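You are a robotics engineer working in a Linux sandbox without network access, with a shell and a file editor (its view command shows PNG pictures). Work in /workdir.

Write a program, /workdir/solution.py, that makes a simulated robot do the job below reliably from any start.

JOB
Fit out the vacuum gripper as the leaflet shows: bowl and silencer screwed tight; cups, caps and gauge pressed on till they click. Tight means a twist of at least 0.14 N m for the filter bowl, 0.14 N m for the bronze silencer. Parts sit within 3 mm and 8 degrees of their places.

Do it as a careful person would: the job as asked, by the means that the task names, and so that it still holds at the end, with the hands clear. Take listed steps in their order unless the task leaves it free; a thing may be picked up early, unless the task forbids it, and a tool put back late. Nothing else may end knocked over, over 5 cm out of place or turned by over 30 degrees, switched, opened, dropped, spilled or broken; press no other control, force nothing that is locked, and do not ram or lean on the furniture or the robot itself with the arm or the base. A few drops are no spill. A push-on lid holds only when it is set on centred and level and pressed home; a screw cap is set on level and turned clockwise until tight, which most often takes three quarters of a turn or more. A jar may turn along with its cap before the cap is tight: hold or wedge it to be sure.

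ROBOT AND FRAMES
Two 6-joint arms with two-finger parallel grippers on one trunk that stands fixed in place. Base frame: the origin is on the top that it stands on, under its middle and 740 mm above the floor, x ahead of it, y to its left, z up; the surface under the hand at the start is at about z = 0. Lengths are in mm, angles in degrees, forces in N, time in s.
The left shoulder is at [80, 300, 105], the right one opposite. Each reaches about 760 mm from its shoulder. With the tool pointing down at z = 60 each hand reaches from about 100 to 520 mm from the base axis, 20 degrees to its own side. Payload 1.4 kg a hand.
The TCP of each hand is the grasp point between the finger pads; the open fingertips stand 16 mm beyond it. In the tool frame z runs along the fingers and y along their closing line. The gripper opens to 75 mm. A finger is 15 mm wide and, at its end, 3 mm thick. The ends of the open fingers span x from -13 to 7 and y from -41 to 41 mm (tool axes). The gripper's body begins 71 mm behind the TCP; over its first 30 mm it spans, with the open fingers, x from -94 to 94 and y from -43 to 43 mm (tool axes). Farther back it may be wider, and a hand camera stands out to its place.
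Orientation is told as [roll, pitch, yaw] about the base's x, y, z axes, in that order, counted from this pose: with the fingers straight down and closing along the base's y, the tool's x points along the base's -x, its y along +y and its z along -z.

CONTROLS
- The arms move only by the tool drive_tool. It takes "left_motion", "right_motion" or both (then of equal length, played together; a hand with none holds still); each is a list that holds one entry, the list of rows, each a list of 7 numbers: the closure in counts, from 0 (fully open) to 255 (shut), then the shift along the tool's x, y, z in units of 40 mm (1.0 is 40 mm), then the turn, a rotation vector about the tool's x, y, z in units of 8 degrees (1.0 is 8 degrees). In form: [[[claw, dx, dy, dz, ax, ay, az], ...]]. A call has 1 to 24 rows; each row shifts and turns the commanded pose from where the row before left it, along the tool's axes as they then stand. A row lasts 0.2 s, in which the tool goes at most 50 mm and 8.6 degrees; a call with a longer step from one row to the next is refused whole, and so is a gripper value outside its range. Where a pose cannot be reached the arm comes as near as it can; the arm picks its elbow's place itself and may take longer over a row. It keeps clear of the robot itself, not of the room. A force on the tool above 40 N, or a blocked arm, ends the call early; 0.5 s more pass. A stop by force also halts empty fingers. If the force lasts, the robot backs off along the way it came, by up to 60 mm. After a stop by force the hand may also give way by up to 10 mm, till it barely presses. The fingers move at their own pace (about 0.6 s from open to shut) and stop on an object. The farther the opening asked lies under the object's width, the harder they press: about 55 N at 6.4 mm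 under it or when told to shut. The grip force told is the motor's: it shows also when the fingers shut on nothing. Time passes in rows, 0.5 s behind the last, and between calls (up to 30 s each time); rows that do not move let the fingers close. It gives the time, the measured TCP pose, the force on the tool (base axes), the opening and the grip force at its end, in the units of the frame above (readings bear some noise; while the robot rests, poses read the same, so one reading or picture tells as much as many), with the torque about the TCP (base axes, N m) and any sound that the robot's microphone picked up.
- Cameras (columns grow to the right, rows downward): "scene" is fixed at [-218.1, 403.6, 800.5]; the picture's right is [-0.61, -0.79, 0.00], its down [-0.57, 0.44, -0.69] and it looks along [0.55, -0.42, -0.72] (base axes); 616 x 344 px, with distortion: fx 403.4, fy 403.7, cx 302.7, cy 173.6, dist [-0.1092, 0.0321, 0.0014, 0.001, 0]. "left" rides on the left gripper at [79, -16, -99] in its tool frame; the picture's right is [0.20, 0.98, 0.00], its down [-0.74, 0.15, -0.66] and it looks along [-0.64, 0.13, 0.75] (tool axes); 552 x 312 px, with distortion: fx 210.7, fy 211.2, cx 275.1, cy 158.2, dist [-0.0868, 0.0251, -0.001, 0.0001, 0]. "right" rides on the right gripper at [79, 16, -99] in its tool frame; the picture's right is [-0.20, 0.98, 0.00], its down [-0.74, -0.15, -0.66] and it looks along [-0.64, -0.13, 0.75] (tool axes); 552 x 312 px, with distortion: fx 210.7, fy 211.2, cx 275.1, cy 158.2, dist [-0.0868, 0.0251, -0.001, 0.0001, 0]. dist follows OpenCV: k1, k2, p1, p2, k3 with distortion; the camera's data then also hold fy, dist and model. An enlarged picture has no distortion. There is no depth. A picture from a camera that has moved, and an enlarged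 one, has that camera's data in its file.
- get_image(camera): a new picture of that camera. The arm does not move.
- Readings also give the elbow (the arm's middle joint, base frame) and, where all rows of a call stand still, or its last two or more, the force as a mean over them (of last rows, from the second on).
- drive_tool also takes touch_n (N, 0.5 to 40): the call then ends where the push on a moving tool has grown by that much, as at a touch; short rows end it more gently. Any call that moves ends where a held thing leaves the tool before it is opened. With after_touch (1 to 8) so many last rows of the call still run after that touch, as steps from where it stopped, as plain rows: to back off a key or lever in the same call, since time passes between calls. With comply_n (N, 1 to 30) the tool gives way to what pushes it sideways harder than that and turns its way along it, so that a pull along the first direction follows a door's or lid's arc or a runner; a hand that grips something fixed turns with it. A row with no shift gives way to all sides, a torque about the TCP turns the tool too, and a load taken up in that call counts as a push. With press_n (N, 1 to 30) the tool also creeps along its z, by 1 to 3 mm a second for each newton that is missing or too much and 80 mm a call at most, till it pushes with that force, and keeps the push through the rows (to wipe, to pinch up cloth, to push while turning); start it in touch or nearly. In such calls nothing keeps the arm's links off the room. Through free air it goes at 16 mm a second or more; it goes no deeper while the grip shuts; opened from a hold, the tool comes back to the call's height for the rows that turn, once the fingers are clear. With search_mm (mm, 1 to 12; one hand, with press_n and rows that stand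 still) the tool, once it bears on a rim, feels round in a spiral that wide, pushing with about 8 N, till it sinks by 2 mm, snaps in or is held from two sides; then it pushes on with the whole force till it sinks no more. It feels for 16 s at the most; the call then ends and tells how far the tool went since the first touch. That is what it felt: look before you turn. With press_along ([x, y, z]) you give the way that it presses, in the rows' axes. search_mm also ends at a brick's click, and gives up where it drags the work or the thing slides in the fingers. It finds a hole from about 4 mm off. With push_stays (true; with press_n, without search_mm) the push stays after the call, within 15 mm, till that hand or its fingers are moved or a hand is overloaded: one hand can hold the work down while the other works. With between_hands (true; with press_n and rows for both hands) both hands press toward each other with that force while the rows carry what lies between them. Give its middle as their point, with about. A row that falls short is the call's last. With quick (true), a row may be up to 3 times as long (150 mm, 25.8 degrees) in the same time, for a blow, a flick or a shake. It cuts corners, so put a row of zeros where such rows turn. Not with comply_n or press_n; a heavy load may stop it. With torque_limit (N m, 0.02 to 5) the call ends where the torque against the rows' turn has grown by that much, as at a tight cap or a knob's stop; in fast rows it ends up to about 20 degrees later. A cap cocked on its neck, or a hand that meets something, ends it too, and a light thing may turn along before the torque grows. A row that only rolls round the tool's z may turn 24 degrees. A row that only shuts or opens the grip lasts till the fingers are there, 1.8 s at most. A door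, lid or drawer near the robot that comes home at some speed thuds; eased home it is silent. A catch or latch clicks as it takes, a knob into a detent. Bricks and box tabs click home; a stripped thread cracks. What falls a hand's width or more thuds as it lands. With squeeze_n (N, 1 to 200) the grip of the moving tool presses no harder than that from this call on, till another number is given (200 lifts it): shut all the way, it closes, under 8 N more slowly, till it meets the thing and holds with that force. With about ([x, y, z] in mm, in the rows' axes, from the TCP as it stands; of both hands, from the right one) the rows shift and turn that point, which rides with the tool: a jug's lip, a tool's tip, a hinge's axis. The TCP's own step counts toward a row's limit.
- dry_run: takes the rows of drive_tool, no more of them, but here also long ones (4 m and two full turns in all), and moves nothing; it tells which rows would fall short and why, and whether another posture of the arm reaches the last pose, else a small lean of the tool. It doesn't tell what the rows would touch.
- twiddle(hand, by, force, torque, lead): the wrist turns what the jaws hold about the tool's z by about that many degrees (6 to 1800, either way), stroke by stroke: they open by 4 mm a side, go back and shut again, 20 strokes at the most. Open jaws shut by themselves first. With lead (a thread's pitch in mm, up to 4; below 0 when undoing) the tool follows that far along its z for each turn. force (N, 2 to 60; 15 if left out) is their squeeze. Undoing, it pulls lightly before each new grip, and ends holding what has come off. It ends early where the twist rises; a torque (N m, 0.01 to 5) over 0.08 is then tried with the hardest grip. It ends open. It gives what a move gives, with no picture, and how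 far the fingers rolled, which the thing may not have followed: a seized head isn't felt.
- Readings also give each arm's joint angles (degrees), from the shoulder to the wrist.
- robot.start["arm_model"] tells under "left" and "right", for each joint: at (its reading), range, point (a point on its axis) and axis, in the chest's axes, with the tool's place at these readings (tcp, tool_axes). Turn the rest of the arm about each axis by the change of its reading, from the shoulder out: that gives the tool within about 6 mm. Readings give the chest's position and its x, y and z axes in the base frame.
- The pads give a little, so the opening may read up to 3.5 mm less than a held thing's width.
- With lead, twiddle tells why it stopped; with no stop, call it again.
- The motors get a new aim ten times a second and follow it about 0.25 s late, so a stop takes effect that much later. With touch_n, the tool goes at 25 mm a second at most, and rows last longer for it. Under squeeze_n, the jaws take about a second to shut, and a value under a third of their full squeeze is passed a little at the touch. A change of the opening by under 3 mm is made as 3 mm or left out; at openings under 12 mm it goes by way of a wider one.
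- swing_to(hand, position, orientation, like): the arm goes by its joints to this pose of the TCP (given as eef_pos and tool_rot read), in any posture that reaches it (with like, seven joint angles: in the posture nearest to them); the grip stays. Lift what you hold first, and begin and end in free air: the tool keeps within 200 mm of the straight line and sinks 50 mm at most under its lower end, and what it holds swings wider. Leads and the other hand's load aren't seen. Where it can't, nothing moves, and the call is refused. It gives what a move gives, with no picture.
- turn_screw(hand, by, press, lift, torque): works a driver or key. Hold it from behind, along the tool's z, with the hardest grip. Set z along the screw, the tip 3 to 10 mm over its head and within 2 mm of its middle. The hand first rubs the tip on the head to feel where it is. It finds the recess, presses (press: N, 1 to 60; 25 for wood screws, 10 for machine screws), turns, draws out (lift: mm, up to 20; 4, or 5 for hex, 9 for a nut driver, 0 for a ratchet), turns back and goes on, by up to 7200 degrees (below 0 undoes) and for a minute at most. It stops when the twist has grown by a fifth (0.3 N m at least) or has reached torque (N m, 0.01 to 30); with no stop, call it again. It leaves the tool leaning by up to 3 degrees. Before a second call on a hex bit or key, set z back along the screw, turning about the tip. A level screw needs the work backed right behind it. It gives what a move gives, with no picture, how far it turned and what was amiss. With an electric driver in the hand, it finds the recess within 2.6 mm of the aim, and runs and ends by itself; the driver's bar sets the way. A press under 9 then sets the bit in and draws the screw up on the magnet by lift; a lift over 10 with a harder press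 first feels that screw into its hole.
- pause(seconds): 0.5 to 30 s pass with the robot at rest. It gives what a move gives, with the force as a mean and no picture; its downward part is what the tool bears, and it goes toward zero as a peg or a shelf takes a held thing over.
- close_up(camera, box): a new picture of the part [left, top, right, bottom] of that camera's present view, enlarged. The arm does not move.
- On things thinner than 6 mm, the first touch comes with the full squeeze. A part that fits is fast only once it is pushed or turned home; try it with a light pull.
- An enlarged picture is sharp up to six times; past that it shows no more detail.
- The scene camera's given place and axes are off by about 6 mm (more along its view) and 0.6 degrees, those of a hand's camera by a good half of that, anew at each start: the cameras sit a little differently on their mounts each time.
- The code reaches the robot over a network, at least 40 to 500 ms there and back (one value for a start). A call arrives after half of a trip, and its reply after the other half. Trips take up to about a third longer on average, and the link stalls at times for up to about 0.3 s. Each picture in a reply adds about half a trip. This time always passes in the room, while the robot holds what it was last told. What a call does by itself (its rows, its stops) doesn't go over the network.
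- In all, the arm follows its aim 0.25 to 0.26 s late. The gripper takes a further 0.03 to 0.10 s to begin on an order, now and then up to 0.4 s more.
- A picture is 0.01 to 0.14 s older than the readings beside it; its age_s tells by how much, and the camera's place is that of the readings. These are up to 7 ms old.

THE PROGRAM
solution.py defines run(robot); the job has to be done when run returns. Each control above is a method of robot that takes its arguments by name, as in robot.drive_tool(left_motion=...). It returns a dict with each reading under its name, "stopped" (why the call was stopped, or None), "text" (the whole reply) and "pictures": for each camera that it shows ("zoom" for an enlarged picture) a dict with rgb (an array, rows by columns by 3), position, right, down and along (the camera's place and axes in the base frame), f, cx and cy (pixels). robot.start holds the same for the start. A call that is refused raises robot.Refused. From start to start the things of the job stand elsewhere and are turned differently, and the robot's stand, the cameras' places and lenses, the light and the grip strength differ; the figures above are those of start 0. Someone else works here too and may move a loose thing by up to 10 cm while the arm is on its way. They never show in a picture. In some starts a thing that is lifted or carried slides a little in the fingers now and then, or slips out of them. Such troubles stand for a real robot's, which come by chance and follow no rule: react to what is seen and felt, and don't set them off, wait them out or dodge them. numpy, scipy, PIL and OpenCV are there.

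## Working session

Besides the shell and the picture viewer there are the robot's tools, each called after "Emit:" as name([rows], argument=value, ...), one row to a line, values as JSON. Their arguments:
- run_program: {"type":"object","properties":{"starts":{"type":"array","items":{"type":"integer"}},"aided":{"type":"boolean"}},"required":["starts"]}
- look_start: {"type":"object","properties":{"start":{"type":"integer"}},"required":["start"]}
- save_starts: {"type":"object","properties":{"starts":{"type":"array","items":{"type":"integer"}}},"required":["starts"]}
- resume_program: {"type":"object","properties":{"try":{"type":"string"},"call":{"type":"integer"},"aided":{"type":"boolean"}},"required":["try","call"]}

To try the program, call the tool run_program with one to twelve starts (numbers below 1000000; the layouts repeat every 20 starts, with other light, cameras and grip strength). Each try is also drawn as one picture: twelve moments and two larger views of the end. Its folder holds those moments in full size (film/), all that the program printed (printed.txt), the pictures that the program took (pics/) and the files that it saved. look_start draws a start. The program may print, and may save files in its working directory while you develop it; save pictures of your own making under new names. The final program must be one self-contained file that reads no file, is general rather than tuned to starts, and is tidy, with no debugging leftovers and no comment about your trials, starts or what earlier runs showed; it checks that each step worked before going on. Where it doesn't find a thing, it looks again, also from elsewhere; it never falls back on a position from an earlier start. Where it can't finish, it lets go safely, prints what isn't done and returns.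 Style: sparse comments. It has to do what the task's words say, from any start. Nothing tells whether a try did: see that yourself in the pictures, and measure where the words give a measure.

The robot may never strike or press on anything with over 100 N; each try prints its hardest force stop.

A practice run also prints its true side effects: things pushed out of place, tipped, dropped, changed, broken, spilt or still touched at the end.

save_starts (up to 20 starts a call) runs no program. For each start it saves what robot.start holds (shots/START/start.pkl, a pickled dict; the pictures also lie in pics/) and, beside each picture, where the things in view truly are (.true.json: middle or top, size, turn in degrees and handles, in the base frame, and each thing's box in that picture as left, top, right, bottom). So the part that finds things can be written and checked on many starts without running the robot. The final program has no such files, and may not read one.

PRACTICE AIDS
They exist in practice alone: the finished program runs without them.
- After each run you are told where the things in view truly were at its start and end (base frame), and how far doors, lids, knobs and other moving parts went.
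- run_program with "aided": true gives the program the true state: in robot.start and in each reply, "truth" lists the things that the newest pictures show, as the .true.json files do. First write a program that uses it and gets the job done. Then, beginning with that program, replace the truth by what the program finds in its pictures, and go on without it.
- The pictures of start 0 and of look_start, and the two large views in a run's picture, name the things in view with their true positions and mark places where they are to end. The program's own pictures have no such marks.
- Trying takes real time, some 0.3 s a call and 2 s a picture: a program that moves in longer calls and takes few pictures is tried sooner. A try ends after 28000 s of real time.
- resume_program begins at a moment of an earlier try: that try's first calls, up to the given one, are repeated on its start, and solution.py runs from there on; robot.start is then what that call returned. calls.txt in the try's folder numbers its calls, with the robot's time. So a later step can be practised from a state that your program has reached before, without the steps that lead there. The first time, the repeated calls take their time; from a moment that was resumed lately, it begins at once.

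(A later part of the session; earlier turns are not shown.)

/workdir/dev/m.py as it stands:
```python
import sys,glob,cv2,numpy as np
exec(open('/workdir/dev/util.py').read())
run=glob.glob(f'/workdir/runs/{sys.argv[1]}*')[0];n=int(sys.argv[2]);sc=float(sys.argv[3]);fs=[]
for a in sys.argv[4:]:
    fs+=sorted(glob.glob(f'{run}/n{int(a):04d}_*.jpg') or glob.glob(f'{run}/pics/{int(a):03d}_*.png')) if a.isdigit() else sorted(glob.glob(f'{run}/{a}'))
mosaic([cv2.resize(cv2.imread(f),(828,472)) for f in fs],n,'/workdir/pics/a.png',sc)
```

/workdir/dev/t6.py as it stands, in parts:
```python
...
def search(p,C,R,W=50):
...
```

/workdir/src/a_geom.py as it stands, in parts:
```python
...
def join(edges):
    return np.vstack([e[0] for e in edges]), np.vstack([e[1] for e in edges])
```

Emit:
run_program(starts=[98,94,105,107,101,110])

```text
start 98: the program ran to its end; ended at 1360 s after 723 calls; force stops 0; side effects: none; picture: runs/029_start98/film.png
truly, at the start (base frame, mm): spacer sleeve middle [448.0, 22.0, 13.0], turned 122.0 degrees; spacer sleeve middle [512.0, -199.0, 13.0], turned 47.0 degrees; spacer sleeve middle [329.0, 149.0, 13.0], turned 146.0 degrees; filter element middle [575.0, -454.0, 13.0], turned 160.0 degrees; ejector cartridge middle [487.0, -586.0, 22.0], turned 40.0 degrees; suction cup middle [195.0, -71.0, 18.0], turned 42.0 degrees; suction cup middle [486.0, -36.0, 18.0], turned -70.0 degrees; suction cup middle [380.0, 231.0, 18.0], turned 150.0 degrees; suction cup middle [208.0, 18.0, 18.0], turned -101.0 degrees; blanking cap middle [481.0, -253.0, 9.0], turned 37.0 degrees; blanking cap middle [419.0, -374.0, 9.0], turned -172.0 degrees; filter bowl middle [250.0, -281.0, 22.0], turned -35.0 degrees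; bronze silencer middle [88.0, -461.0, 16.0], turned 11.0 degrees; vacuum gauge middle [426.0, -486.0, 38.0], turned -107.0 degrees; parts stand middle [433.0, -462.0, 17.0], turned -107.0 degrees; gripper leaflet middle [660.0, -184.0, 133.0], turned -95.0 degrees
truly, at the end (base frame, mm): spacer sleeve middle [448.0, 22.0, 13.0], turned 122.0 degrees; filter element middle [757.0, -504.0, 11.0], turned 93.0 degrees; ejector cartridge middle [487.0, -586.0, 22.0], turned 40.0 degrees; suction cup middle [195.0, -71.0, 18.0], turned 42.0 degrees; suction cup middle [486.0, -36.0, 18.0], turned -70.0 degrees; suction cup middle [380.0, 231.0, 18.0], turned 150.0 degrees; blanking cap middle [356.0, -200.0, 59.0], turned 75.0 degrees; filter bowl middle [250.0, -281.0, 22.0], turned -35.0 degrees; bronze silencer middle [88.0, -461.0, 16.0], turned 11.0 degrees; vacuum gauge middle [426.0, -486.0, 38.0], turned -107.0 degrees; parts stand middle [433.0, -462.0, 17.0], turned -107.0 degrees
done Not fitted: filter element, filter bowl, cartridge, silencer, gauge, sleeve, sleeve, sleeve, sleeve, cup, cup, cup, cup calls 723 t 1360.1 cpu 270

start 94: the program ran to its end; ended at 2533 s after 1387 calls; force stops 0; side effects: none; picture: runs/029_start94/film.png
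truly, at the start (base frame, mm): spacer sleeve middle [436.0, 264.0, 13.0], turned 28.0 degrees; spacer sleeve middle [487.0, 340.0, 13.0], turned -106.0 degrees; spacer sleeve middle [301.0, 4.0, 13.0], turned 56.0 degrees; spacer sleeve middle [474.0, 76.0, 13.0], turned 104.0 degrees; filter element middle [195.0, -4.0, 13.0], turned -106.0 degrees; ejector cartridge middle [525.0, -65.0, 22.0], turned 56.0 degrees; suction cup middle [231.0, 65.0, 18.0], turned -111.0 degrees; suction cup middle [306.0, 135.0, 18.0], turned -118.0 degrees; suction cup middle [466.0, -51.0, 18.0], turned -131.0 degrees; suction cup middle [155.0, 245.0, 18.0], turned -88.0 degrees; blanking cap middle [506.0, -175.0, 9.0], turned -155.0 degrees; filter bowl middle [199.0, -86.0, 22.0], turned -97.0 degrees; bronze silencer middle [206.0, -300.0, 16.0], turned 14.0 degrees; vacuum gauge middle [443.0, -297.0, 38.0], turned -126.0 degrees; parts stand middle [457.0, -276.0, 17.0], turned -126.0 degrees; gripper leaflet middle [665.0, 37.0, 133.0], turned -91.0 degrees
truly, at the end (base frame, mm): spacer sleeve middle [414.0, 54.0, 63.0], turned -2.0 degrees; spacer sleeve middle [355.0, 55.0, 63.0], turned -147.0 degrees; spacer sleeve middle [414.0, -55.0, 63.0], turned 104.0 degrees; spacer sleeve middle [355.0, -55.0, 63.0], turned 34.0 degrees; filter element middle [385.0, 119.0, 69.0], turned -75.0 degrees; ejector cartridge middle [413.0, -115.0, 50.0], turned 42.0 degrees; suction cup middle [393.0, 68.0, 61.0], turned -41.0 degrees; suction cup middle [414.0, 55.0, 93.0], turned -147.0 degrees; suction cup middle [414.0, -55.0, 93.0], turned -80.0 degrees; suction cup middle [356.0, 55.0, 93.0], turned 111.0 degrees; blanking cap middle [414.0, 0.0, 59.0], turned 87.0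 degrees; blanking cap middle [356.0, 0.0, 59.0], turned -166.0 degrees; filter bowl middle [385.0, 118.0, 68.0], turned -18.0 degrees; bronze silencer middle [413.0, -115.0, 69.0], turned 6.0 degrees; vacuum gauge middle [355.0, -115.0, 61.0], turned -156.0 degrees; parts stand middle [458.0, -276.0, 17.0], turned -126.0 degrees
done Not fitted: cup calls 1387 t 2532.9 cpu 436

start 105: the program ran to its end; ended at 1564 s after 1079 calls; force stops 0; side effects: none; picture: runs/029_start105/film.png
truly, at the start (base frame, mm): spacer sleeve middle [256.0, 188.0, 13.0], turned 66.0 degrees; spacer sleeve middle [165.0, 193.0, 13.0], turned 135.0 degrees; spacer sleeve middle [481.0, -21.0, 13.0], turned 159.0 degrees; spacer sleeve middle [264.0, 296.0, 13.0], turned -62.0 degrees; filter element middle [128.0, -200.0, 13.0], turned -167.0 degrees; ejector cartridge middle [403.0, -367.0, 22.0], turned 170.0 degrees; suction cup middle [196.0, -28.0, 18.0], turned 124.0 degrees; suction cup middle [317.0, 181.0, 18.0], turned -138.0 degrees; suction cup middle [439.0, 360.0, 18.0], turned 140.0 degrees; suction cup middle [492.0, 141.0, 18.0], turned -140.0 degrees; blanking cap middle [429.0, -459.0, 9.0], turned 15.0 degrees; blanking cap middle [308.0, -148.0, 9.0], turned 23.0 degrees; filter bowl middle [342.0, -211.0, 22.0], turned 87.0 degrees; bronze silencer middle [271.0, -272.0, 16.0], turned 117.0 degrees; vacuum gauge middle [442.0, -293.0, 38.0], turned -103.0 degrees; parts stand middle [447.0, -269.0, 17.0], turned -103.0 degrees
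truly, at the end (base frame, mm): spacer sleeve middle [256.0, 188.0, 13.0], turned 66.0 degrees; spacer sleeve middle [165.0, 193.0, 13.0], turned 135.0 degrees; spacer sleeve middle [481.0, -21.0, 13.0], turned 159.0 degrees; spacer sleeve middle [264.0, 296.0, 13.0], turned -62.0 degrees; filter element middle [385.0, 119.0, 69.0], turned 36.0 degrees; ejector cartridge middle [412.0, -251.0, 21.0], turned -173.0 degrees; suction cup middle [196.0, -28.0, 18.0], turned 124.0 degrees; suction cup middle [317.0, 181.0, 18.0], turned -138.0 degrees; suction cup middle [439.0, 360.0, 18.0], turned 140.0 degrees; suction cup middle [492.0, 141.0, 18.0], turned -141.0 degrees; blanking cap middle [414.0, 0.0, 59.0], turned 74.0 degrees; blanking cap middle [356.0, 0.0, 59.0], turned 51.0 degrees; filter bowl middle [385.0, 118.0, 68.0], turned -145.0 degrees; bronze silencer middle [271.0, -272.0, 16.0], turned 117.0 degrees; vacuum gauge middle [442.0, -293.0, 38.0], turned -103.0 degrees; parts stand middle [447.0, -269.0, 17.0], turned -103.0 degrees
done Not fitted: cartridge, silencer, gauge, sleeve, sleeve, sleeve, sleeve, cup, cup, cup, cup calls 1079 t 1563.8 cpu 240

start 107: the program ran to its end; ended at 1308 s after 789 calls; force stops 0; side effects: none; picture: runs/029_start107/film.png
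truly, at the start (base frame, mm): spacer sleeve middle [288.0, -116.0, 13.0], turned 127.0 degrees; spacer sleeve middle [491.0, 145.0, 13.0], turned 138.0 degrees; spacer sleeve middle [200.0, 4.0, 13.0], turned -5.0 degrees; spacer sleeve middle [515.0, 28.0, 13.0], turned -67.0 degrees; filter element middle [511.0, -58.0, 13.0], turned -18.0 degrees; ejector cartridge middle [487.0, -249.0, 22.0], turned -62.0 degrees; suction cup middle [464.0, 216.0, 18.0], turned 6.0 degrees; suction cup middle [290.0, 279.0, 18.0], turned 12.0 degrees; suction cup middle [191.0, 75.0, 18.0], turned 103.0 degrees; suction cup middle [336.0, 184.0, 18.0], turned 47.0 degrees; blanking cap middle [201.0, -247.0, 9.0], turned 151.0 degrees; blanking cap middle [196.0, -83.0, 9.0], turned -137.0 degrees; filter bowl middle [349.0, -190.0, 22.0], turned -127.0 degrees; bronze silencer middle [437.0, -351.0, 16.0], turned -3.0 degrees; vacuum gauge middle [518.0, -173.0, 38.0], turned -65.0 degrees; parts stand middle [508.0, -151.0, 17.0], turned -65.0 degrees
truly, at the end (base frame, mm): spacer sleeve middle [288.0, -116.0, 13.0], turned 127.0 degrees; spacer sleeve middle [491.0, 145.0, 13.0], turned 138.0 degrees; spacer sleeve middle [200.0, 4.0, 13.0], turned -5.0 degrees; spacer sleeve middle [515.0, 28.0, 13.0], turned -67.0 degrees; filter element middle [386.0, 118.0, 69.0], turned -169.0 degrees; ejector cartridge middle [406.0, -101.0, 61.0], turned 77.0 degrees; suction cup middle [464.0, 216.0, 18.0], turned 6.0 degrees; suction cup middle [290.0, 279.0, 18.0], turned 12.0 degrees; suction cup middle [191.0, 75.0, 18.0], turned 103.0 degrees; suction cup middle [336.0, 184.0, 18.0], turned 47.0 degrees; blanking cap middle [356.0, 0.0, 59.0], turned -154.0 degrees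; blanking cap middle [414.0, 0.0, 59.0], turned -48.0 degrees; filter bowl middle [385.0, 118.0, 68.0], turned 111.0 degrees; bronze silencer middle [437.0, -351.0, 16.0], turned -3.0 degrees; vacuum gauge middle [518.0, -173.0, 38.0], turned -65.0 degrees
done Not fitted: cartridge, silencer, gauge, sleeve, sleeve, sleeve, sleeve, cup, cup, cup, cup calls 789 t 1307.7 cpu 168

start 101: the program ran to its end; ended at 4422 s after 2263 calls; force stops 0; side effects: none; picture: runs/029_start101/film.png
truly, at the start (base frame, mm): spacer sleeve middle [233.0, 211.0, 13.0], turned 140.0 degrees; spacer sleeve middle [182.0, 367.0, 13.0], turned -157.0 degrees; spacer sleeve middle [437.0, 208.0, 13.0], turned 122.0 degrees; spacer sleeve middle [283.0, 347.0, 13.0], turned 105.0 degrees; filter element middle [460.0, -208.0, 13.0], turned -16.0 degrees; ejector cartridge middle [156.0, -20.0, 22.0], turned 21.0 degrees; suction cup middle [114.0, 137.0, 18.0], turned -69.0 degrees; suction cup middle [231.0, 125.0, 18.0], turned -64.0 degrees; suction cup middle [154.0, 48.0, 18.0], turned -55.0 degrees; suction cup middle [420.0, 398.0, 18.0], turned 128.0 degrees; blanking cap middle [216.0, -213.0, 9.0], turned 96.0 degrees; blanking cap middle [399.0, -114.0, 9.0], turned -21.0 degrees; filter bowl middle [348.0, -344.0, 22.0], turned -116.0 degrees; bronze silencer middle [235.0, -59.0, 16.0], turned 123.0 degrees; vacuum gauge middle [389.0, -232.0, 38.0], turned -81.0 degrees; parts stand middle [385.0, -207.0, 17.0], turned -81.0 degrees
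truly, at the end (base frame, mm): spacer sleeve middle [233.0, 211.0, 13.0], turned 140.0 degrees; spacer sleeve middle [182.0, 367.0, 13.0], turned -157.0 degrees; spacer sleeve middle [437.0, 208.0, 13.0], turned 122.0 degrees; spacer sleeve middle [283.0, 347.0, 13.0], turned 105.0 degrees; filter element middle [336.0, 168.0, 69.0], turned -98.0 degrees; suction cup middle [114.0, 137.0, 18.0], turned -69.0 degrees; suction cup middle [231.0, 125.0, 18.0], turned -64.0 degrees; suction cup middle [154.0, 48.0, 18.0], turned -55.0 degrees; suction cup middle [420.0, 398.0, 18.0], turned 128.0 degrees; blanking cap middle [364.0, 50.0, 59.0], turned 137.0 degrees; blanking cap middle [306.0, 50.0, 59.0], turned 111.0 degrees; filter bowl middle [335.0, 168.0, 68.0], turned -51.0 degrees; bronze silencer middle [363.0, -65.0, 70.0], turned 146.0 degrees; vacuum gauge middle [318.0, -195.0, 17.0], turned 174.0 degrees; parts stand middle [385.0, -207.0, 17.0], turned -81.0 degrees
done Not fitted: gauge, sleeve, sleeve, sleeve, sleeve, cup, cup, cup, cup calls 2263 t 4421.5 cpu 1448

start 110: the program ran to its end; ended at 1549 s after 934 calls; force stops 0; side effects: none; picture: runs/029_start110/film.png
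truly, at the start (base frame, mm): spacer sleeve middle [62.0, 138.0, 13.0], turned 29.0 degrees; spacer sleeve middle [563.0, 376.0, 13.0], turned 22.0 degrees; spacer sleeve middle [477.0, 179.0, 13.0], turned -112.0 degrees; spacer sleeve middle [305.0, 490.0, 13.0], turned 46.0 degrees; filter element middle [436.0, -69.0, 13.0], turned 131.0 degrees; ejector cartridge middle [442.0, 28.0, 22.0], turned 2.0 degrees; suction cup middle [473.0, 272.0, 18.0], turned 174.0 degrees; suction cup middle [150.0, 180.0, 18.0], turned -180.0 degrees; suction cup middle [262.0, 211.0, 18.0], turned 163.0 degrees; suction cup middle [228.0, 327.0, 18.0], turned 180.0 degrees; blanking cap middle [481.0, 66.0, 9.0], turned 69.0 degrees; filter bowl middle [402.0, -346.0, 22.0], turned -2.0 degrees; bronze silencer middle [316.0, -267.0, 16.0], turned 162.0 degrees; vacuum gauge middle [418.0, -189.0, 38.0], turned -89.0 degrees; parts stand middle [418.0, -164.0, 17.0], turned -89.0 degrees; gripper leaflet middle [614.0, 50.0, 133.0], turned -90.0 degrees
truly, at the end (base frame, mm): spacer sleeve middle [62.0, 138.0, 13.0], turned 29.0 degrees; spacer sleeve middle [563.0, 376.0, 13.0], turned 22.0 degrees; spacer sleeve middle [477.0, 179.0, 13.0], turned -112.0 degrees; spacer sleeve middle [305.0, 490.0, 13.0], turned 46.0 degrees; filter element middle [336.0, 168.0, 69.0], turned 127.0 degrees; ejector cartridge middle [442.0, 28.0, 22.0], turned 2.0 degrees; suction cup middle [473.0, 272.0, 18.0], turned 174.0 degrees; suction cup middle [150.0, 180.0, 18.0], turned -180.0 degrees; suction cup middle [262.0, 211.0, 18.0], turned 163.0 degrees; suction cup middle [228.0, 327.0, 18.0], turned 180.0 degrees; blanking cap middle [364.0, 50.0, 59.0], turned -146.0 degrees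; blanking cap middle [306.0, 50.0, 59.0], turned 160.0 degrees; filter bowl middle [359.0, -178.0, 22.0], turned -115.0 degrees; bronze silencer middle [316.0, -267.0, 16.0], turned 162.0 degrees; vacuum gauge middle [418.0, -189.0, 38.0], turned -89.0 degrees; parts stand middle [418.0, -164.0, 17.0], turned -89.0 degrees
done Not fitted: filter bowl, cartridge, silencer, gauge, sleeve, sleeve, sleeve, sleeve, cup, cup, cup, cup calls 934 t 1549.3 cpu 449
```

```bash
cd /workdir; cat > dev/tr.py <<'E'
import sys,re,glob
run=glob.glob(f'runs/{sys.argv[1]}*')[0];L=open(run+'/log.txt').read().splitlines()
if len(sys.argv)>2: i=[k for k,l in enumerate(L) if l.startswith(f'saved {sys.argv[2]} ')][0]
else: i=max(k for k,l in enumerate(L) if l.startswith('saved'))
n=int(sys.argv[3]) if len(sys.argv)>3 else 22
out=[re.sub(' +',' ',l)[:130] for l in L[i:] if re.search(r'DROP|^[a-z ]+: |survey|search deck|plan|set down|saved|enter|press|result|drive_tool',l)]
print('\n'.join(out[:n]))
E
for s in 94 105 107 101 110; do echo "== $s"; grep -c DROP runs/029_start$s/log.txt; python3 dev/tr.py 029_start$s; done; echo; grep DROP runs/029_start98/log.txt;  python3 dev/tr.py 029_start98 2 12
```

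```text
== 94
6
saved 14 at call 1124 t 1987.9
cup: it cannot be grasped
 survey 4 ['cup'] # 1126
 search deck # 1149
cup: it cannot be grasped
 survey 4 ['cup'] # 1155
 search deck # 1174
cup: it cannot be grasped
 survey 4 ['cup'] # 1180
 search deck # 1199
cup plan RESCUE open 49 along 0.4 left tilt 9 lean -91 at [397.6 59.4 61.6] # 1210
cup: no room for that grasp
cup: it cannot be grasped
 survey 4 ['cup'] # 1220
 search deck # 1240
cup: it cannot be grasped
 survey 4 ['cup'] # 1253
 search deck # 1278
cup: it cannot be grasped
 survey 4 ['cup'] # 1284
 search deck # 1303
cup: it cannot be grasped
== 105
3
saved 4 at call 372 t 574.3
cartridge plan open 37 along 0.0 right tilt 7 lean 7 at [ 394.4 -376.2 21.5] # 372
 DROP cartridge at [ 396.3 -265.4 91.1] # 386
cartridge: stopped on the way
 survey 4 ['cartridge'] # 393
 search deck # 416
 survey 14 ['cartridge'] # 434
cartridge: none is in sight
 survey 4 ['cartridge'] # 529
 search deck # 553
 survey 14 ['cartridge'] # 571
cartridge: none is in sight
 survey 4 ['cartridge'] # 661
 search deck # 688
 survey 14 ['cartridge'] # 706
cartridge plan RESCUE open 59 along 0.8 right tilt 36 lean 117 at [ 406.5 -259.6 7.8] # 793
cartridge: it is no longer where it was
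 survey 4 ['cartridge'] # 800
 search deck # 823
 survey 14 ['cartridge'] # 841
cartridge: none is in sight
 survey 4 ['cartridge'] # 937
== 107
2
saved 4 at call 311 t 514.3
cartridge plan open 37 along 0.0 right tilt 7 lean 7 at [ 478.3 -266.2 21.5] # 311
 DROP cartridge at [ 412.6 -134.3 95.3] # 325
cartridge: stopped on the way
 survey 4 ['cartridge'] # 332
 search deck # 349
 survey 14 ['cartridge'] # 367
cartridge: none is in sight
 survey 4 ['cartridge'] # 442
 search deck # 459
 survey 14 ['cartridge'] # 477
cartridge: none is in sight
 survey 4 ['cartridge'] # 553
 search deck # 572
 survey 14 ['cartridge'] # 593
cartridge: none is in sight
 survey 4 ['cartridge'] # 672
 search deck # 690
 survey 14 ['cartridge'] # 708
cartridge: none is in sight
== 101
6
saved 6 at call 991 t 1496.3
gauge plan open 60 along 0.0 right tilt 7 lean 7 at [ 394.4 -226.2 35.6] # 991
 DROP gauge at [307.9 -66.6 85.5] # 1004
gauge: stopped on the way
 survey 4 ['gauge'] # 1011
 search deck # 1043
gauge plan open 60 along 0.0 right tilt 56 lean 36 at [294.2 182.9 65.9] # 1061
gauge: it is no longer where it was
 survey 4 ['gauge', None] # 1072
 search deck # 1099
gauge plan RESCUE open 52 along 1.0 left tilt 36 lean -127 at [375.8 -30.1 66.5] # 1109
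gauge: it is no longer where it was
 survey 4 ['gauge', None] # 1115
 search deck # 1141
 survey 14 ['gauge'] # 1162
gauge: none is in sight
 survey 4 ['gauge'] # 1250
 search deck # 1270
gauge plan open 60 along 0.0 left tilt 14 lean -78 at [293.5 181.9 66. ] # 1288
gauge: it is no longer where it was
 survey 4 ['gauge', None] # 1296
 search deck # 1323
== 110
3
saved 3 at call 330 t 468.1
filter bowl plan open 62 along 0.0 right tilt 7 lean 7 at [ 401.4 -341.9 22.1] # 330
 set down [160. 0. 0.] 0 # 343
 DROP filter bowl at [298.5 -75.9 159.8] # 345
 [346] drive_tool: heard: thud
filter bowl: stopped on the way
 survey 4 ['filter bowl'] # 350
filter bowl plan open 62 along 0.0 left tilt 0 lean -90 at [-141.9 243.8 20.9] # 377
filter bowl: it is no longer where it was
 survey 4 ['filter bowl'] # 385
 search deck # 398
 survey 14 ['filter bowl'] # 416
filter bowl: none is in sight
 survey 4 ['filter bowl'] # 501
 search deck # 531
 survey 14 ['filter bowl'] # 549
filter bowl: none is in sight
 survey 4 ['filter bowl'] # 648
 search deck # 680
 survey 14 ['filter bowl'] # 701
filter bowl: none is in sight
 survey 4 ['filter bowl'] # 786

   DROP cap at [ 418.4 -221.7   80.8] # 104
   DROP filter element at [ 564.6 -465.6  160.2] # 231
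saved 2 at call 219 t 360.0
filter element plan open 44 along 0.0 right tilt 21 lean 21 at [ 561.2 -485.7 13. ] # 219
 DROP filter element at [ 564.6 -465.6 160.2] # 231
 [232] drive_tool: heard: thud
filter element: stopped on the way
 survey 4 ['filter element'] # 236
 search deck # 252
 survey 14 ['filter element'] # 270
filter element: none is in sight
 survey 4 ['filter element'] # 353
 search deck # 371
 survey 14 ['filter element'] # 389
```

```bash
cd /workdir; ls runs/029_start110 | grep -E "^n0(35|36|37).*(near|wide)" | tr '\n' ' '; ls runs/029_start101 | grep -E "^n10(1|2|3).*(near|wide)" | tr '\n' ' '; python3 dev/m.py 029_start110 4 0.45 'n035*_wide.jpg' 'n035*_near.jpg' 'n036*_wide.jpg' 'n036*_near.jpg'; cp pics/a.png pics/b.png;  python3 dev/m.py 029_start101 4 0.45 'n101*_wide.jpg' 'n101*_near.jpg' 'n102*_wide.jpg' 'n102*_near.jpg'
```

```text
n0355_wide.jpg n0356_near.jpg n0357_near.jpg n0363_wide.jpg n0364_near.jpg n0365_near.jpg n0368_wide.jpg n0369_near.jpg n0375_wide.jpg n0376_near.jpg n0377_near.jpg n1016_wide.jpg n1017_near.jpg n1018_near.jpg n1019_near.jpg n1022_wide.jpg n1023_near.jpg n1024_near.jpg n1025_near.jpg n1031_wide.jpg n1032_near.jpg n1033_near.jpg n1034_near.jpg n1035_near.jpg 
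```

View /workdir/pics/b.png

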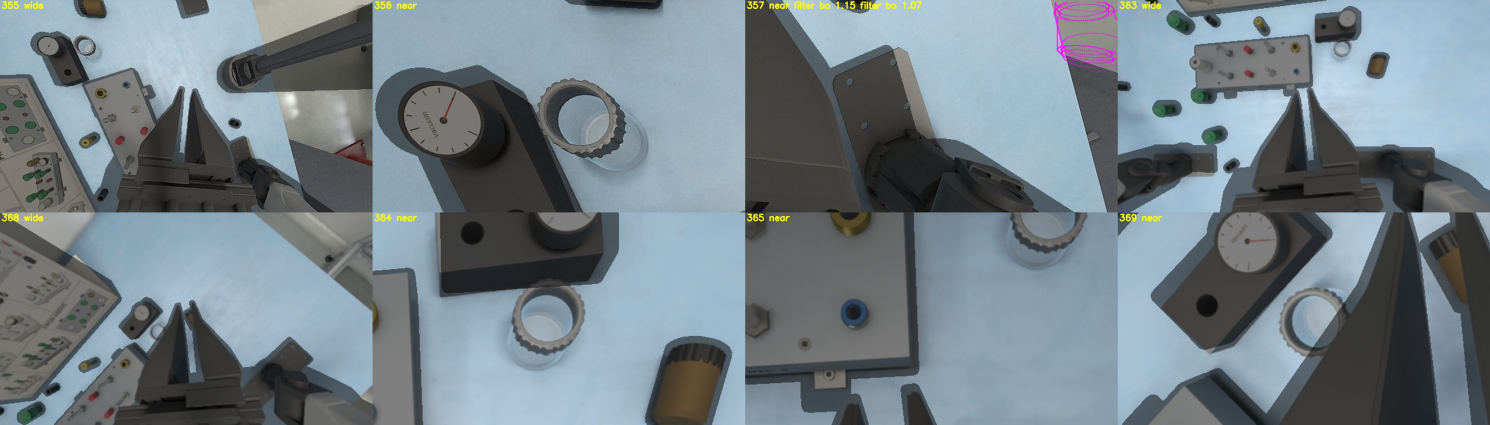

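View /workdir/pics/a.png

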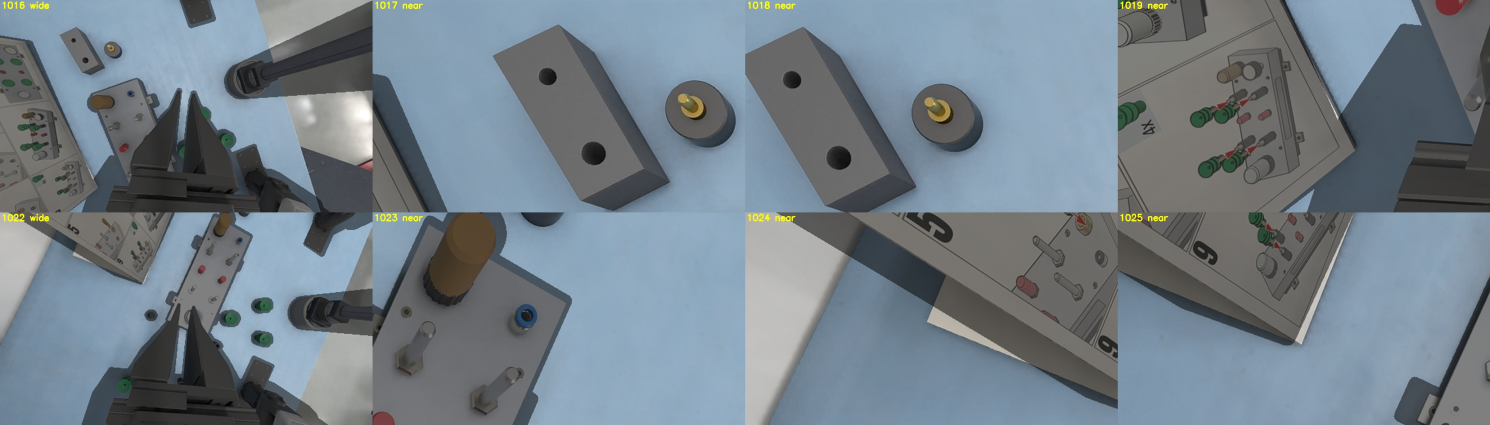

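```bash
cd /workdir; ls runs/029_start105 | grep -E "^n0(39|40|41).*(near)" | tr '\n' ' '; ls runs/029_start107 | grep -E "^n03(5|6).*(near)" | tr '\n' ' '; python3 dev/m.py 029_start105 4 0.45 'n039*_near.jpg' 'n040*_near.jpg' ; cp pics/a.png pics/b.png;  python3 dev/m.py 029_start107 4 0.45 'n035*_near.jpg' 'n036[0-7]_near.jpg'
```

```text
n0397_near.jpg n0401_near.jpg n0402_near.jpg n0409_near.jpg n0410_near.jpg n0414_near.jpg n0415_near.jpg n0416_near.jpg n0353_near.jpg n0354_near.jpg n0355_near.jpg n0359_near.jpg n0360_near.jpg n0361_near.jpg n0365_near.jpg n0366_near.jpg n0367_near.jpg 
```

View /workdir/pics/b.png

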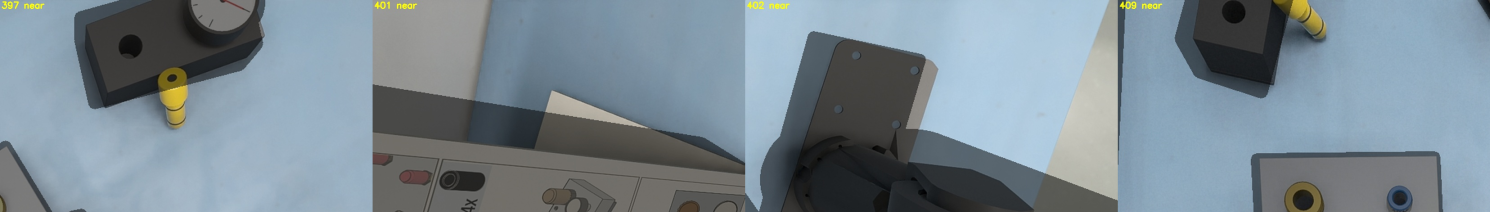

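View /workdir/pics/a.png

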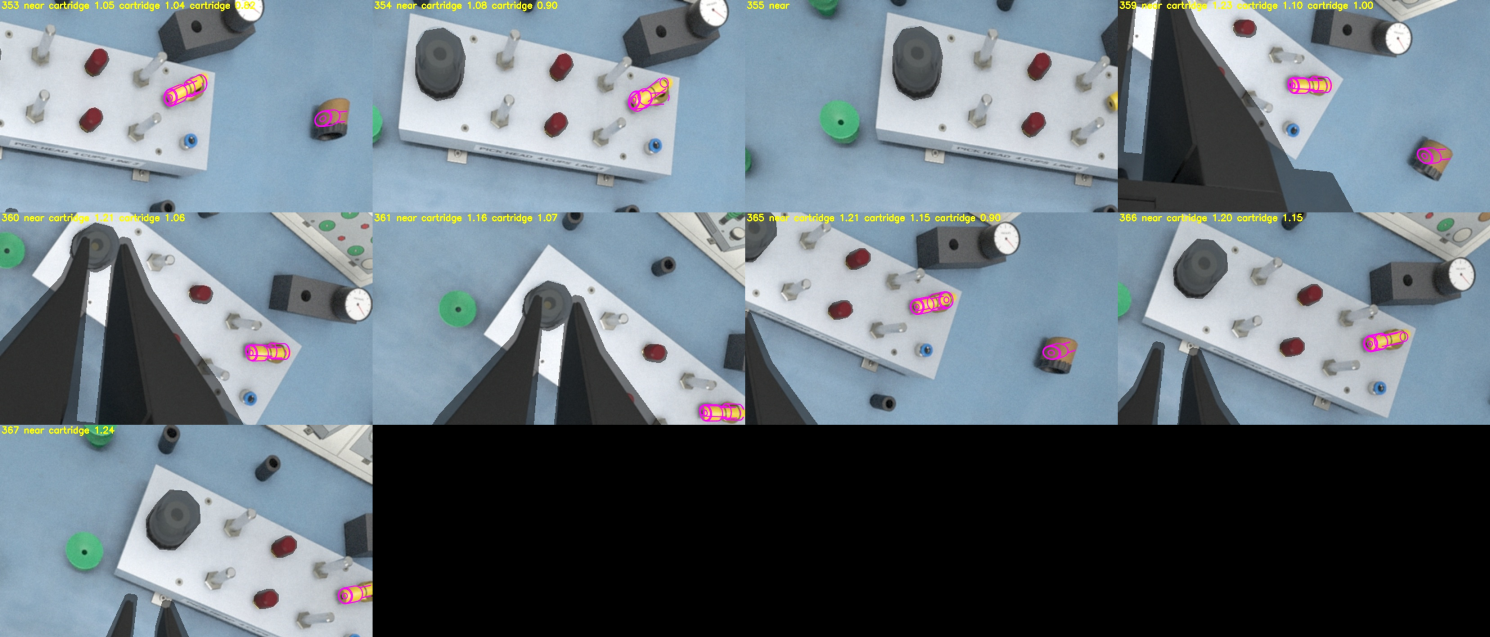

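```bash
cd /workdir && ls && wc -l src/*.py && cat mk.sh && ls runs | tail -20
```

```text
__pycache__
dev
mk.sh
pics
runs
shots
solution.py
src
start0
   89 src/a_geom.py
  170 src/b_shapes.py
  206 src/c_vision.py
  165 src/c_zfind.py
  370 src/d_arm.py
  139 src/e_plan.py
  637 src/f_job.py
 1776 total
#!/bin/bash
cd /workdir; cat src/[a-z]_*.py dev/head.py dev/$1.py > solution.py; python3 -m py_compile solution.py && echo built
026_start79
026_start81
026_start82
026_start83
026_start86
026_start91
026_start92
027_start83
028_start105
028_start107
028_start111
028_start94
028_start98
028_start99
029_start101
029_start105
029_start107
029_start110
029_start94
029_start98
```

```bash
cd /workdir && cat src/c_zfind.py
```

```text
# ---------------------------------------------------------------- finding things by colour

def tint_maps(view):
    """Masks of the pixels by their colour relative to the table's."""
    log = np.log(cv2.GaussianBlur(view.rgb, (0, 0), .8) + 8)
    colour = np.dstack([log[..., :2] - log[..., 2:], log.mean(2)])
    free = colour[view.masked == 0][::7]
    table = np.median(free[np.argsort(free[:, 0] + free[:, 1])[:len(free) // 3]], 0)
    like = free[norm((free - table)[:, :2], axis=1) < .1]
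    red, green, light = np.moveaxis(colour - [*np.median(like[:, :2], 0), np.percentile(like[:, 2], 65)], 2, 0)
    maps = {'table': (np.hypot(red, green) < .12) & (light > -1.05), 'red': red > 2.4 * np.maximum(green, .08) + .25,
            'green': (green > .25) & (green > red + .15), 'warm': (red > .62) & (green > .3) & (red < 2.4 * green + .25)}
    plain = ~np.any(list(maps.values()), 0)
    maps.update(plain=plain, dark=plain & (light < -.3), light=plain & (light > -.8), white=plain & (light > -.05),
                glass=plain & (abs(light + .25) < .6))
    return maps


def locate(views, inside, outside, low, high, yaws):
    """Where a light thing stands, by points that lie on it and on the table around it; with a score up to 1."""
    points = np.vstack([inside, outside])
    sign = np.r_[np.ones(len(inside)), -np.ones(len(outside))]
    maps = [tint_maps(view) for view in views]
    maps = [np.pad((m['light'] * 1. - m['table']) * (view.masked == 0), 1) for m, view in zip(maps, views)]
    for step in (16, 4):
        xy = np.mgrid[low[0]:high[0] + 1:step, low[1]:high[1] + 1:step].reshape(2, -1).T
        scores = []
        for yaw in yaws:
            P = np.pad(xy, ((0, 0), (0, 1)))[:, None] + points @ spin(Z * yaw).T
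            votes = 0
            for view, m in zip(views, maps):
                u = np.clip(view.project(P) + 1.5, 0, view.size + 1).astype(int)
                votes = votes + m[u[..., 1], u[..., 0]]
            scores.append((np.clip(votes, -1, 1) * sign).mean(1))
        k, i = np.unravel_index(np.argmax(scores), np.shape(scores))
        best, low, high, yaws = (*xy[i], yaws[k]), xy[i] - 20, xy[i] + 20, yaws[k] + np.arange(-6, 6.1, 1.5)
    return np.array(best), np.max(scores)


def frame_points(low, high, margins):
    """Points (x, y) on rectangles that lie outside the given one by each of the margins."""
    points = []
    for m in margins:
        (x0, y0), (x1, y1) = np.array(low) - m, np.array(high) + m
        points += [(x, y) for x in (x0, x1) for y in np.linspace(y0, y1, 9)]
        points += [(x, y) for y in (y0, y1) for x in np.linspace(x0, x1, 7)]
    return np.array(points)


def locate_manifold(views):
    inside, outside = (np.insert(frame_points((-55, -147), (55, 147), m), 2, DECK, 1) for m in [(-6, -20), (8, 25)])
    return locate(views, inside, outside, (150, -400), (550, 400), np.arange(0, 180, 10.))


def locate_leaflet(views):
    inside, outside = (frame_points((0, -210), (120, 210), m) for m in [(-4, -12), (5, 16)])
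    inside, outside = (move(LEAFLET_LEAN, np.insert(p[p[:, 0] < 100, ::-1], 0, 0, 1)) for p in (inside, outside))
    (x, y, yaw), score = locate(views, inside, outside, (400, -450), (700, 450), np.arange(-40, 41, 8.))
    return pose((x, y, 0), spin(Z * yaw)) @ LEAFLET_LEAN, score


def hull_points(shape):
    if isinstance(shape, Box):
        return shape.corners
    return np.vstack([circle(shape.radius, z, 4)[0] for z in (shape.outline[:, 1].min(), shape.height)])


def patches(kind, eye):
    """Convex patches of one tint each that make up a part's look, from back to front."""
    o = kind.shape.outline
    pieces = [(a, b) for a, b in zip(o, o[1:]) if abs(b - a).max() > 2]
    pieces.sort(key=lambda piece: -abs((piece[0][1] + piece[1][1]) / 2 - eye[2]))
    return [(np.vstack([circle(r + .01, z, 4)[0] for r, z in (a, b)]),
             next(tint for tint, top in kind.tints.items() if (a[1] + b[1]) / 2 < top)) for a, b in pieces]


def match(view, maps, look, T, key, reach):
    """Slides a thing's look over the tint maps; gives its score, up to 1, and the shift in pixels."""
    pixels = [view.project(move(T, points)) for points, _ in look]
    low, high = np.vstack(pixels).min(0), np.vstack(pixels).max(0)
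    rim = int((high - low).min() / 7) + 2
    low, size = np.floor(low).astype(int) - rim, np.ceil(high - low).astype(int) + 2 * rim + 1
    if size.max() > 2 * view.size.max():
        return 0, np.zeros(2)
    names = sorted({tint for _, tint in look})
    painted = np.zeros(size[::-1], np.uint8)
    for u, (_, tint) in zip(pixels, look):
        cv2.fillConvexPoly(painted, cv2.convexHull(np.round(u - low).astype(np.int32)), names.index(tint) + 1)
    around = (cv2.dilate(painted, np.ones((2 * rim + 1,) * 2)) > 0) & (painted == 0)

    def votes(tint, where):
        window = cv2.warpAffine(maps[tint], np.c_[np.eye(2), reach - low], tuple(map(int, size + 2 * reach)), flags=cv2.INTER_NEAREST)
        return cv2.matchTemplate(window, where.astype(np.float32), cv2.TM_CCORR)

    score = sum(votes(tint, painted == i + 1) for i, tint in enumerate(names)) - votes('+' + key, around)
    _, best, _, at = cv2.minMaxLoc(score)
    return best / (painted > 0).sum(), np.array(at) - reach


def blobs(view, mask, least, level=0):
    """The middles of the patches in a mask that cover so many square mm, with their areas."""
    _, _, stats, middles = cv2.connectedComponentsWithStats(cv2.morphologyEx(mask.astype(np.uint8), cv2.MORPH_OPEN, np.ones((2, 2))))
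    areas = stats[1:, 4] * (move(inv(view.T), view.ground(middles[1:], level + 15))[:, 2] / view.f) ** 2
    return [(u, area) for u, area in zip(middles[1:], areas) if area > least]


def recognise(view, kinds, level=0):
    """The parts of these kinds, and the stand (as None), that rest on a level surface in view: (score, kind, pose)."""
    tints = tint_maps(view)
    maps = {tint: ((m * 2. - 1) * (view.masked == 0)).astype(np.float32) for tint, m in tints.items()}
    maps['glass'][tints['table']] = 0
    maps.update({'+' + tint: np.maximum(m, 0) for tint, m in maps.items()})
    found = []
    for kind in kinds:
        shape, key = (kind.shape, list(kind.tints)[-1]) if kind else (STAND, 'plain')
        anchor = shape.centre + Z * (list(kind.tints.values())[0] / 2 if kind and len(kind.tints) > 1 else 0)
        poses = kind.poses() if kind else [pose(R=spin(Z * yaw)) for yaw in range(0, 180, 10)]
        if kind is GAUGE:
            poses[0] = shifted(poses[0], Z * GAUGE_IN_STAND)
        for u, area in blobs(view, maps[key] > 0, .4 * shape.bound ** 2, level):
            if area > 9 * shape.bound ** 2:
                continue
            tries = []
            for T in poses:
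                height = level + move(T, anchor)[2]
                T = shifted(T, view.ground(u, height) - move(T, anchor))
                look = patches(kind, move(inv(T), view.T[:3, 3])) if kind else [(STAND.corners, 'plain')]
                score, d = match(view, maps, look, T, key, int(.6 * shape.bound * view.f / norm(T[:3, 3] - view.T[:3, 3])))
                tries.append((score, shifted(T, view.ground(u + d, height) - view.ground(u, height))))
            tries.sort(key=lambda t: -t[0])
            for score, T in tries[:4]:
                whole = view.project(move(T, hull_points(shape)))
                if score > max(.4, tries[0][0] - .12) and view.shows(whole).mean() > .5:
                    free = freedoms([2, 2, 3], [1, 1, 6], shape.centre, T[:3, :3].T)
                    fit = Fit(view, [(shape, pose())], inv(view.T) @ T, free).refine()
                    found.append((score + fit.share + .05 * (T[2, 2] > .99), kind, T))
    chosen = []
    for score, kind, T in sorted(found, key=lambda f: -f[0]):
        if all((k is None) != (kind is None) and GAUGE in (k, kind) or norm((T - other)[:2, 3]) > 30 for _, k, other in chosen):
            chosen.append((score, kind, T))
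    return chosen



def make_out(view, kind, spots, things):
    """A part that rests among the things near one of the spots, found by its edges alone: (score, kind, pose)."""
    eye, tries = view.T[:3, 3], []
    for rest in kind.poses():
        for spot in spots[view.shows(view.project(spots))]:
            T = shifted(rest, spot)
            P, D = kind.shape.edges(move(inv(T), eye))
            seen = ~hidden(P[::3], move(inv(T), eye), [(kind.shape, pose())])
            u, n, Q = view.trace(inv(view.T) @ T, P[::3][seen], D[::3][seen])
            middle = view.project(move(T, kind.shape.centre))
            for score, d in view.best_shifts(u, n, 13 * view.f / Q[:, 2].mean())[:1]:
                height = move(T, kind.shape.centre)[2]
                tries.append((score / len(u), shifted(T, view.ground(middle + d, height) - view.ground(middle, height))))
    best = 0, kind, None
    for _, T in sorted(tries, key=lambda t: -t[0])[:25]:
        free = freedoms([2, 2, 1], [.5, .5, 6], kind.shape.centre, T[:3, :3].T)
        fit = Fit(view, [(kind.shape, pose())], inv(view.T) @ T, free, [(s, inv(T) @ U) for s, U in things]).refine()
        inside = min(s.distance(move(inv(U) @ view.T @ fit.M, kind.points)).min() for s, U in things) < -3
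        if fit.count > 80 and not inside:
            best = max(best, (fit.share, kind, view.T @ fit.M), key=lambda f: f[0])
    return best
```

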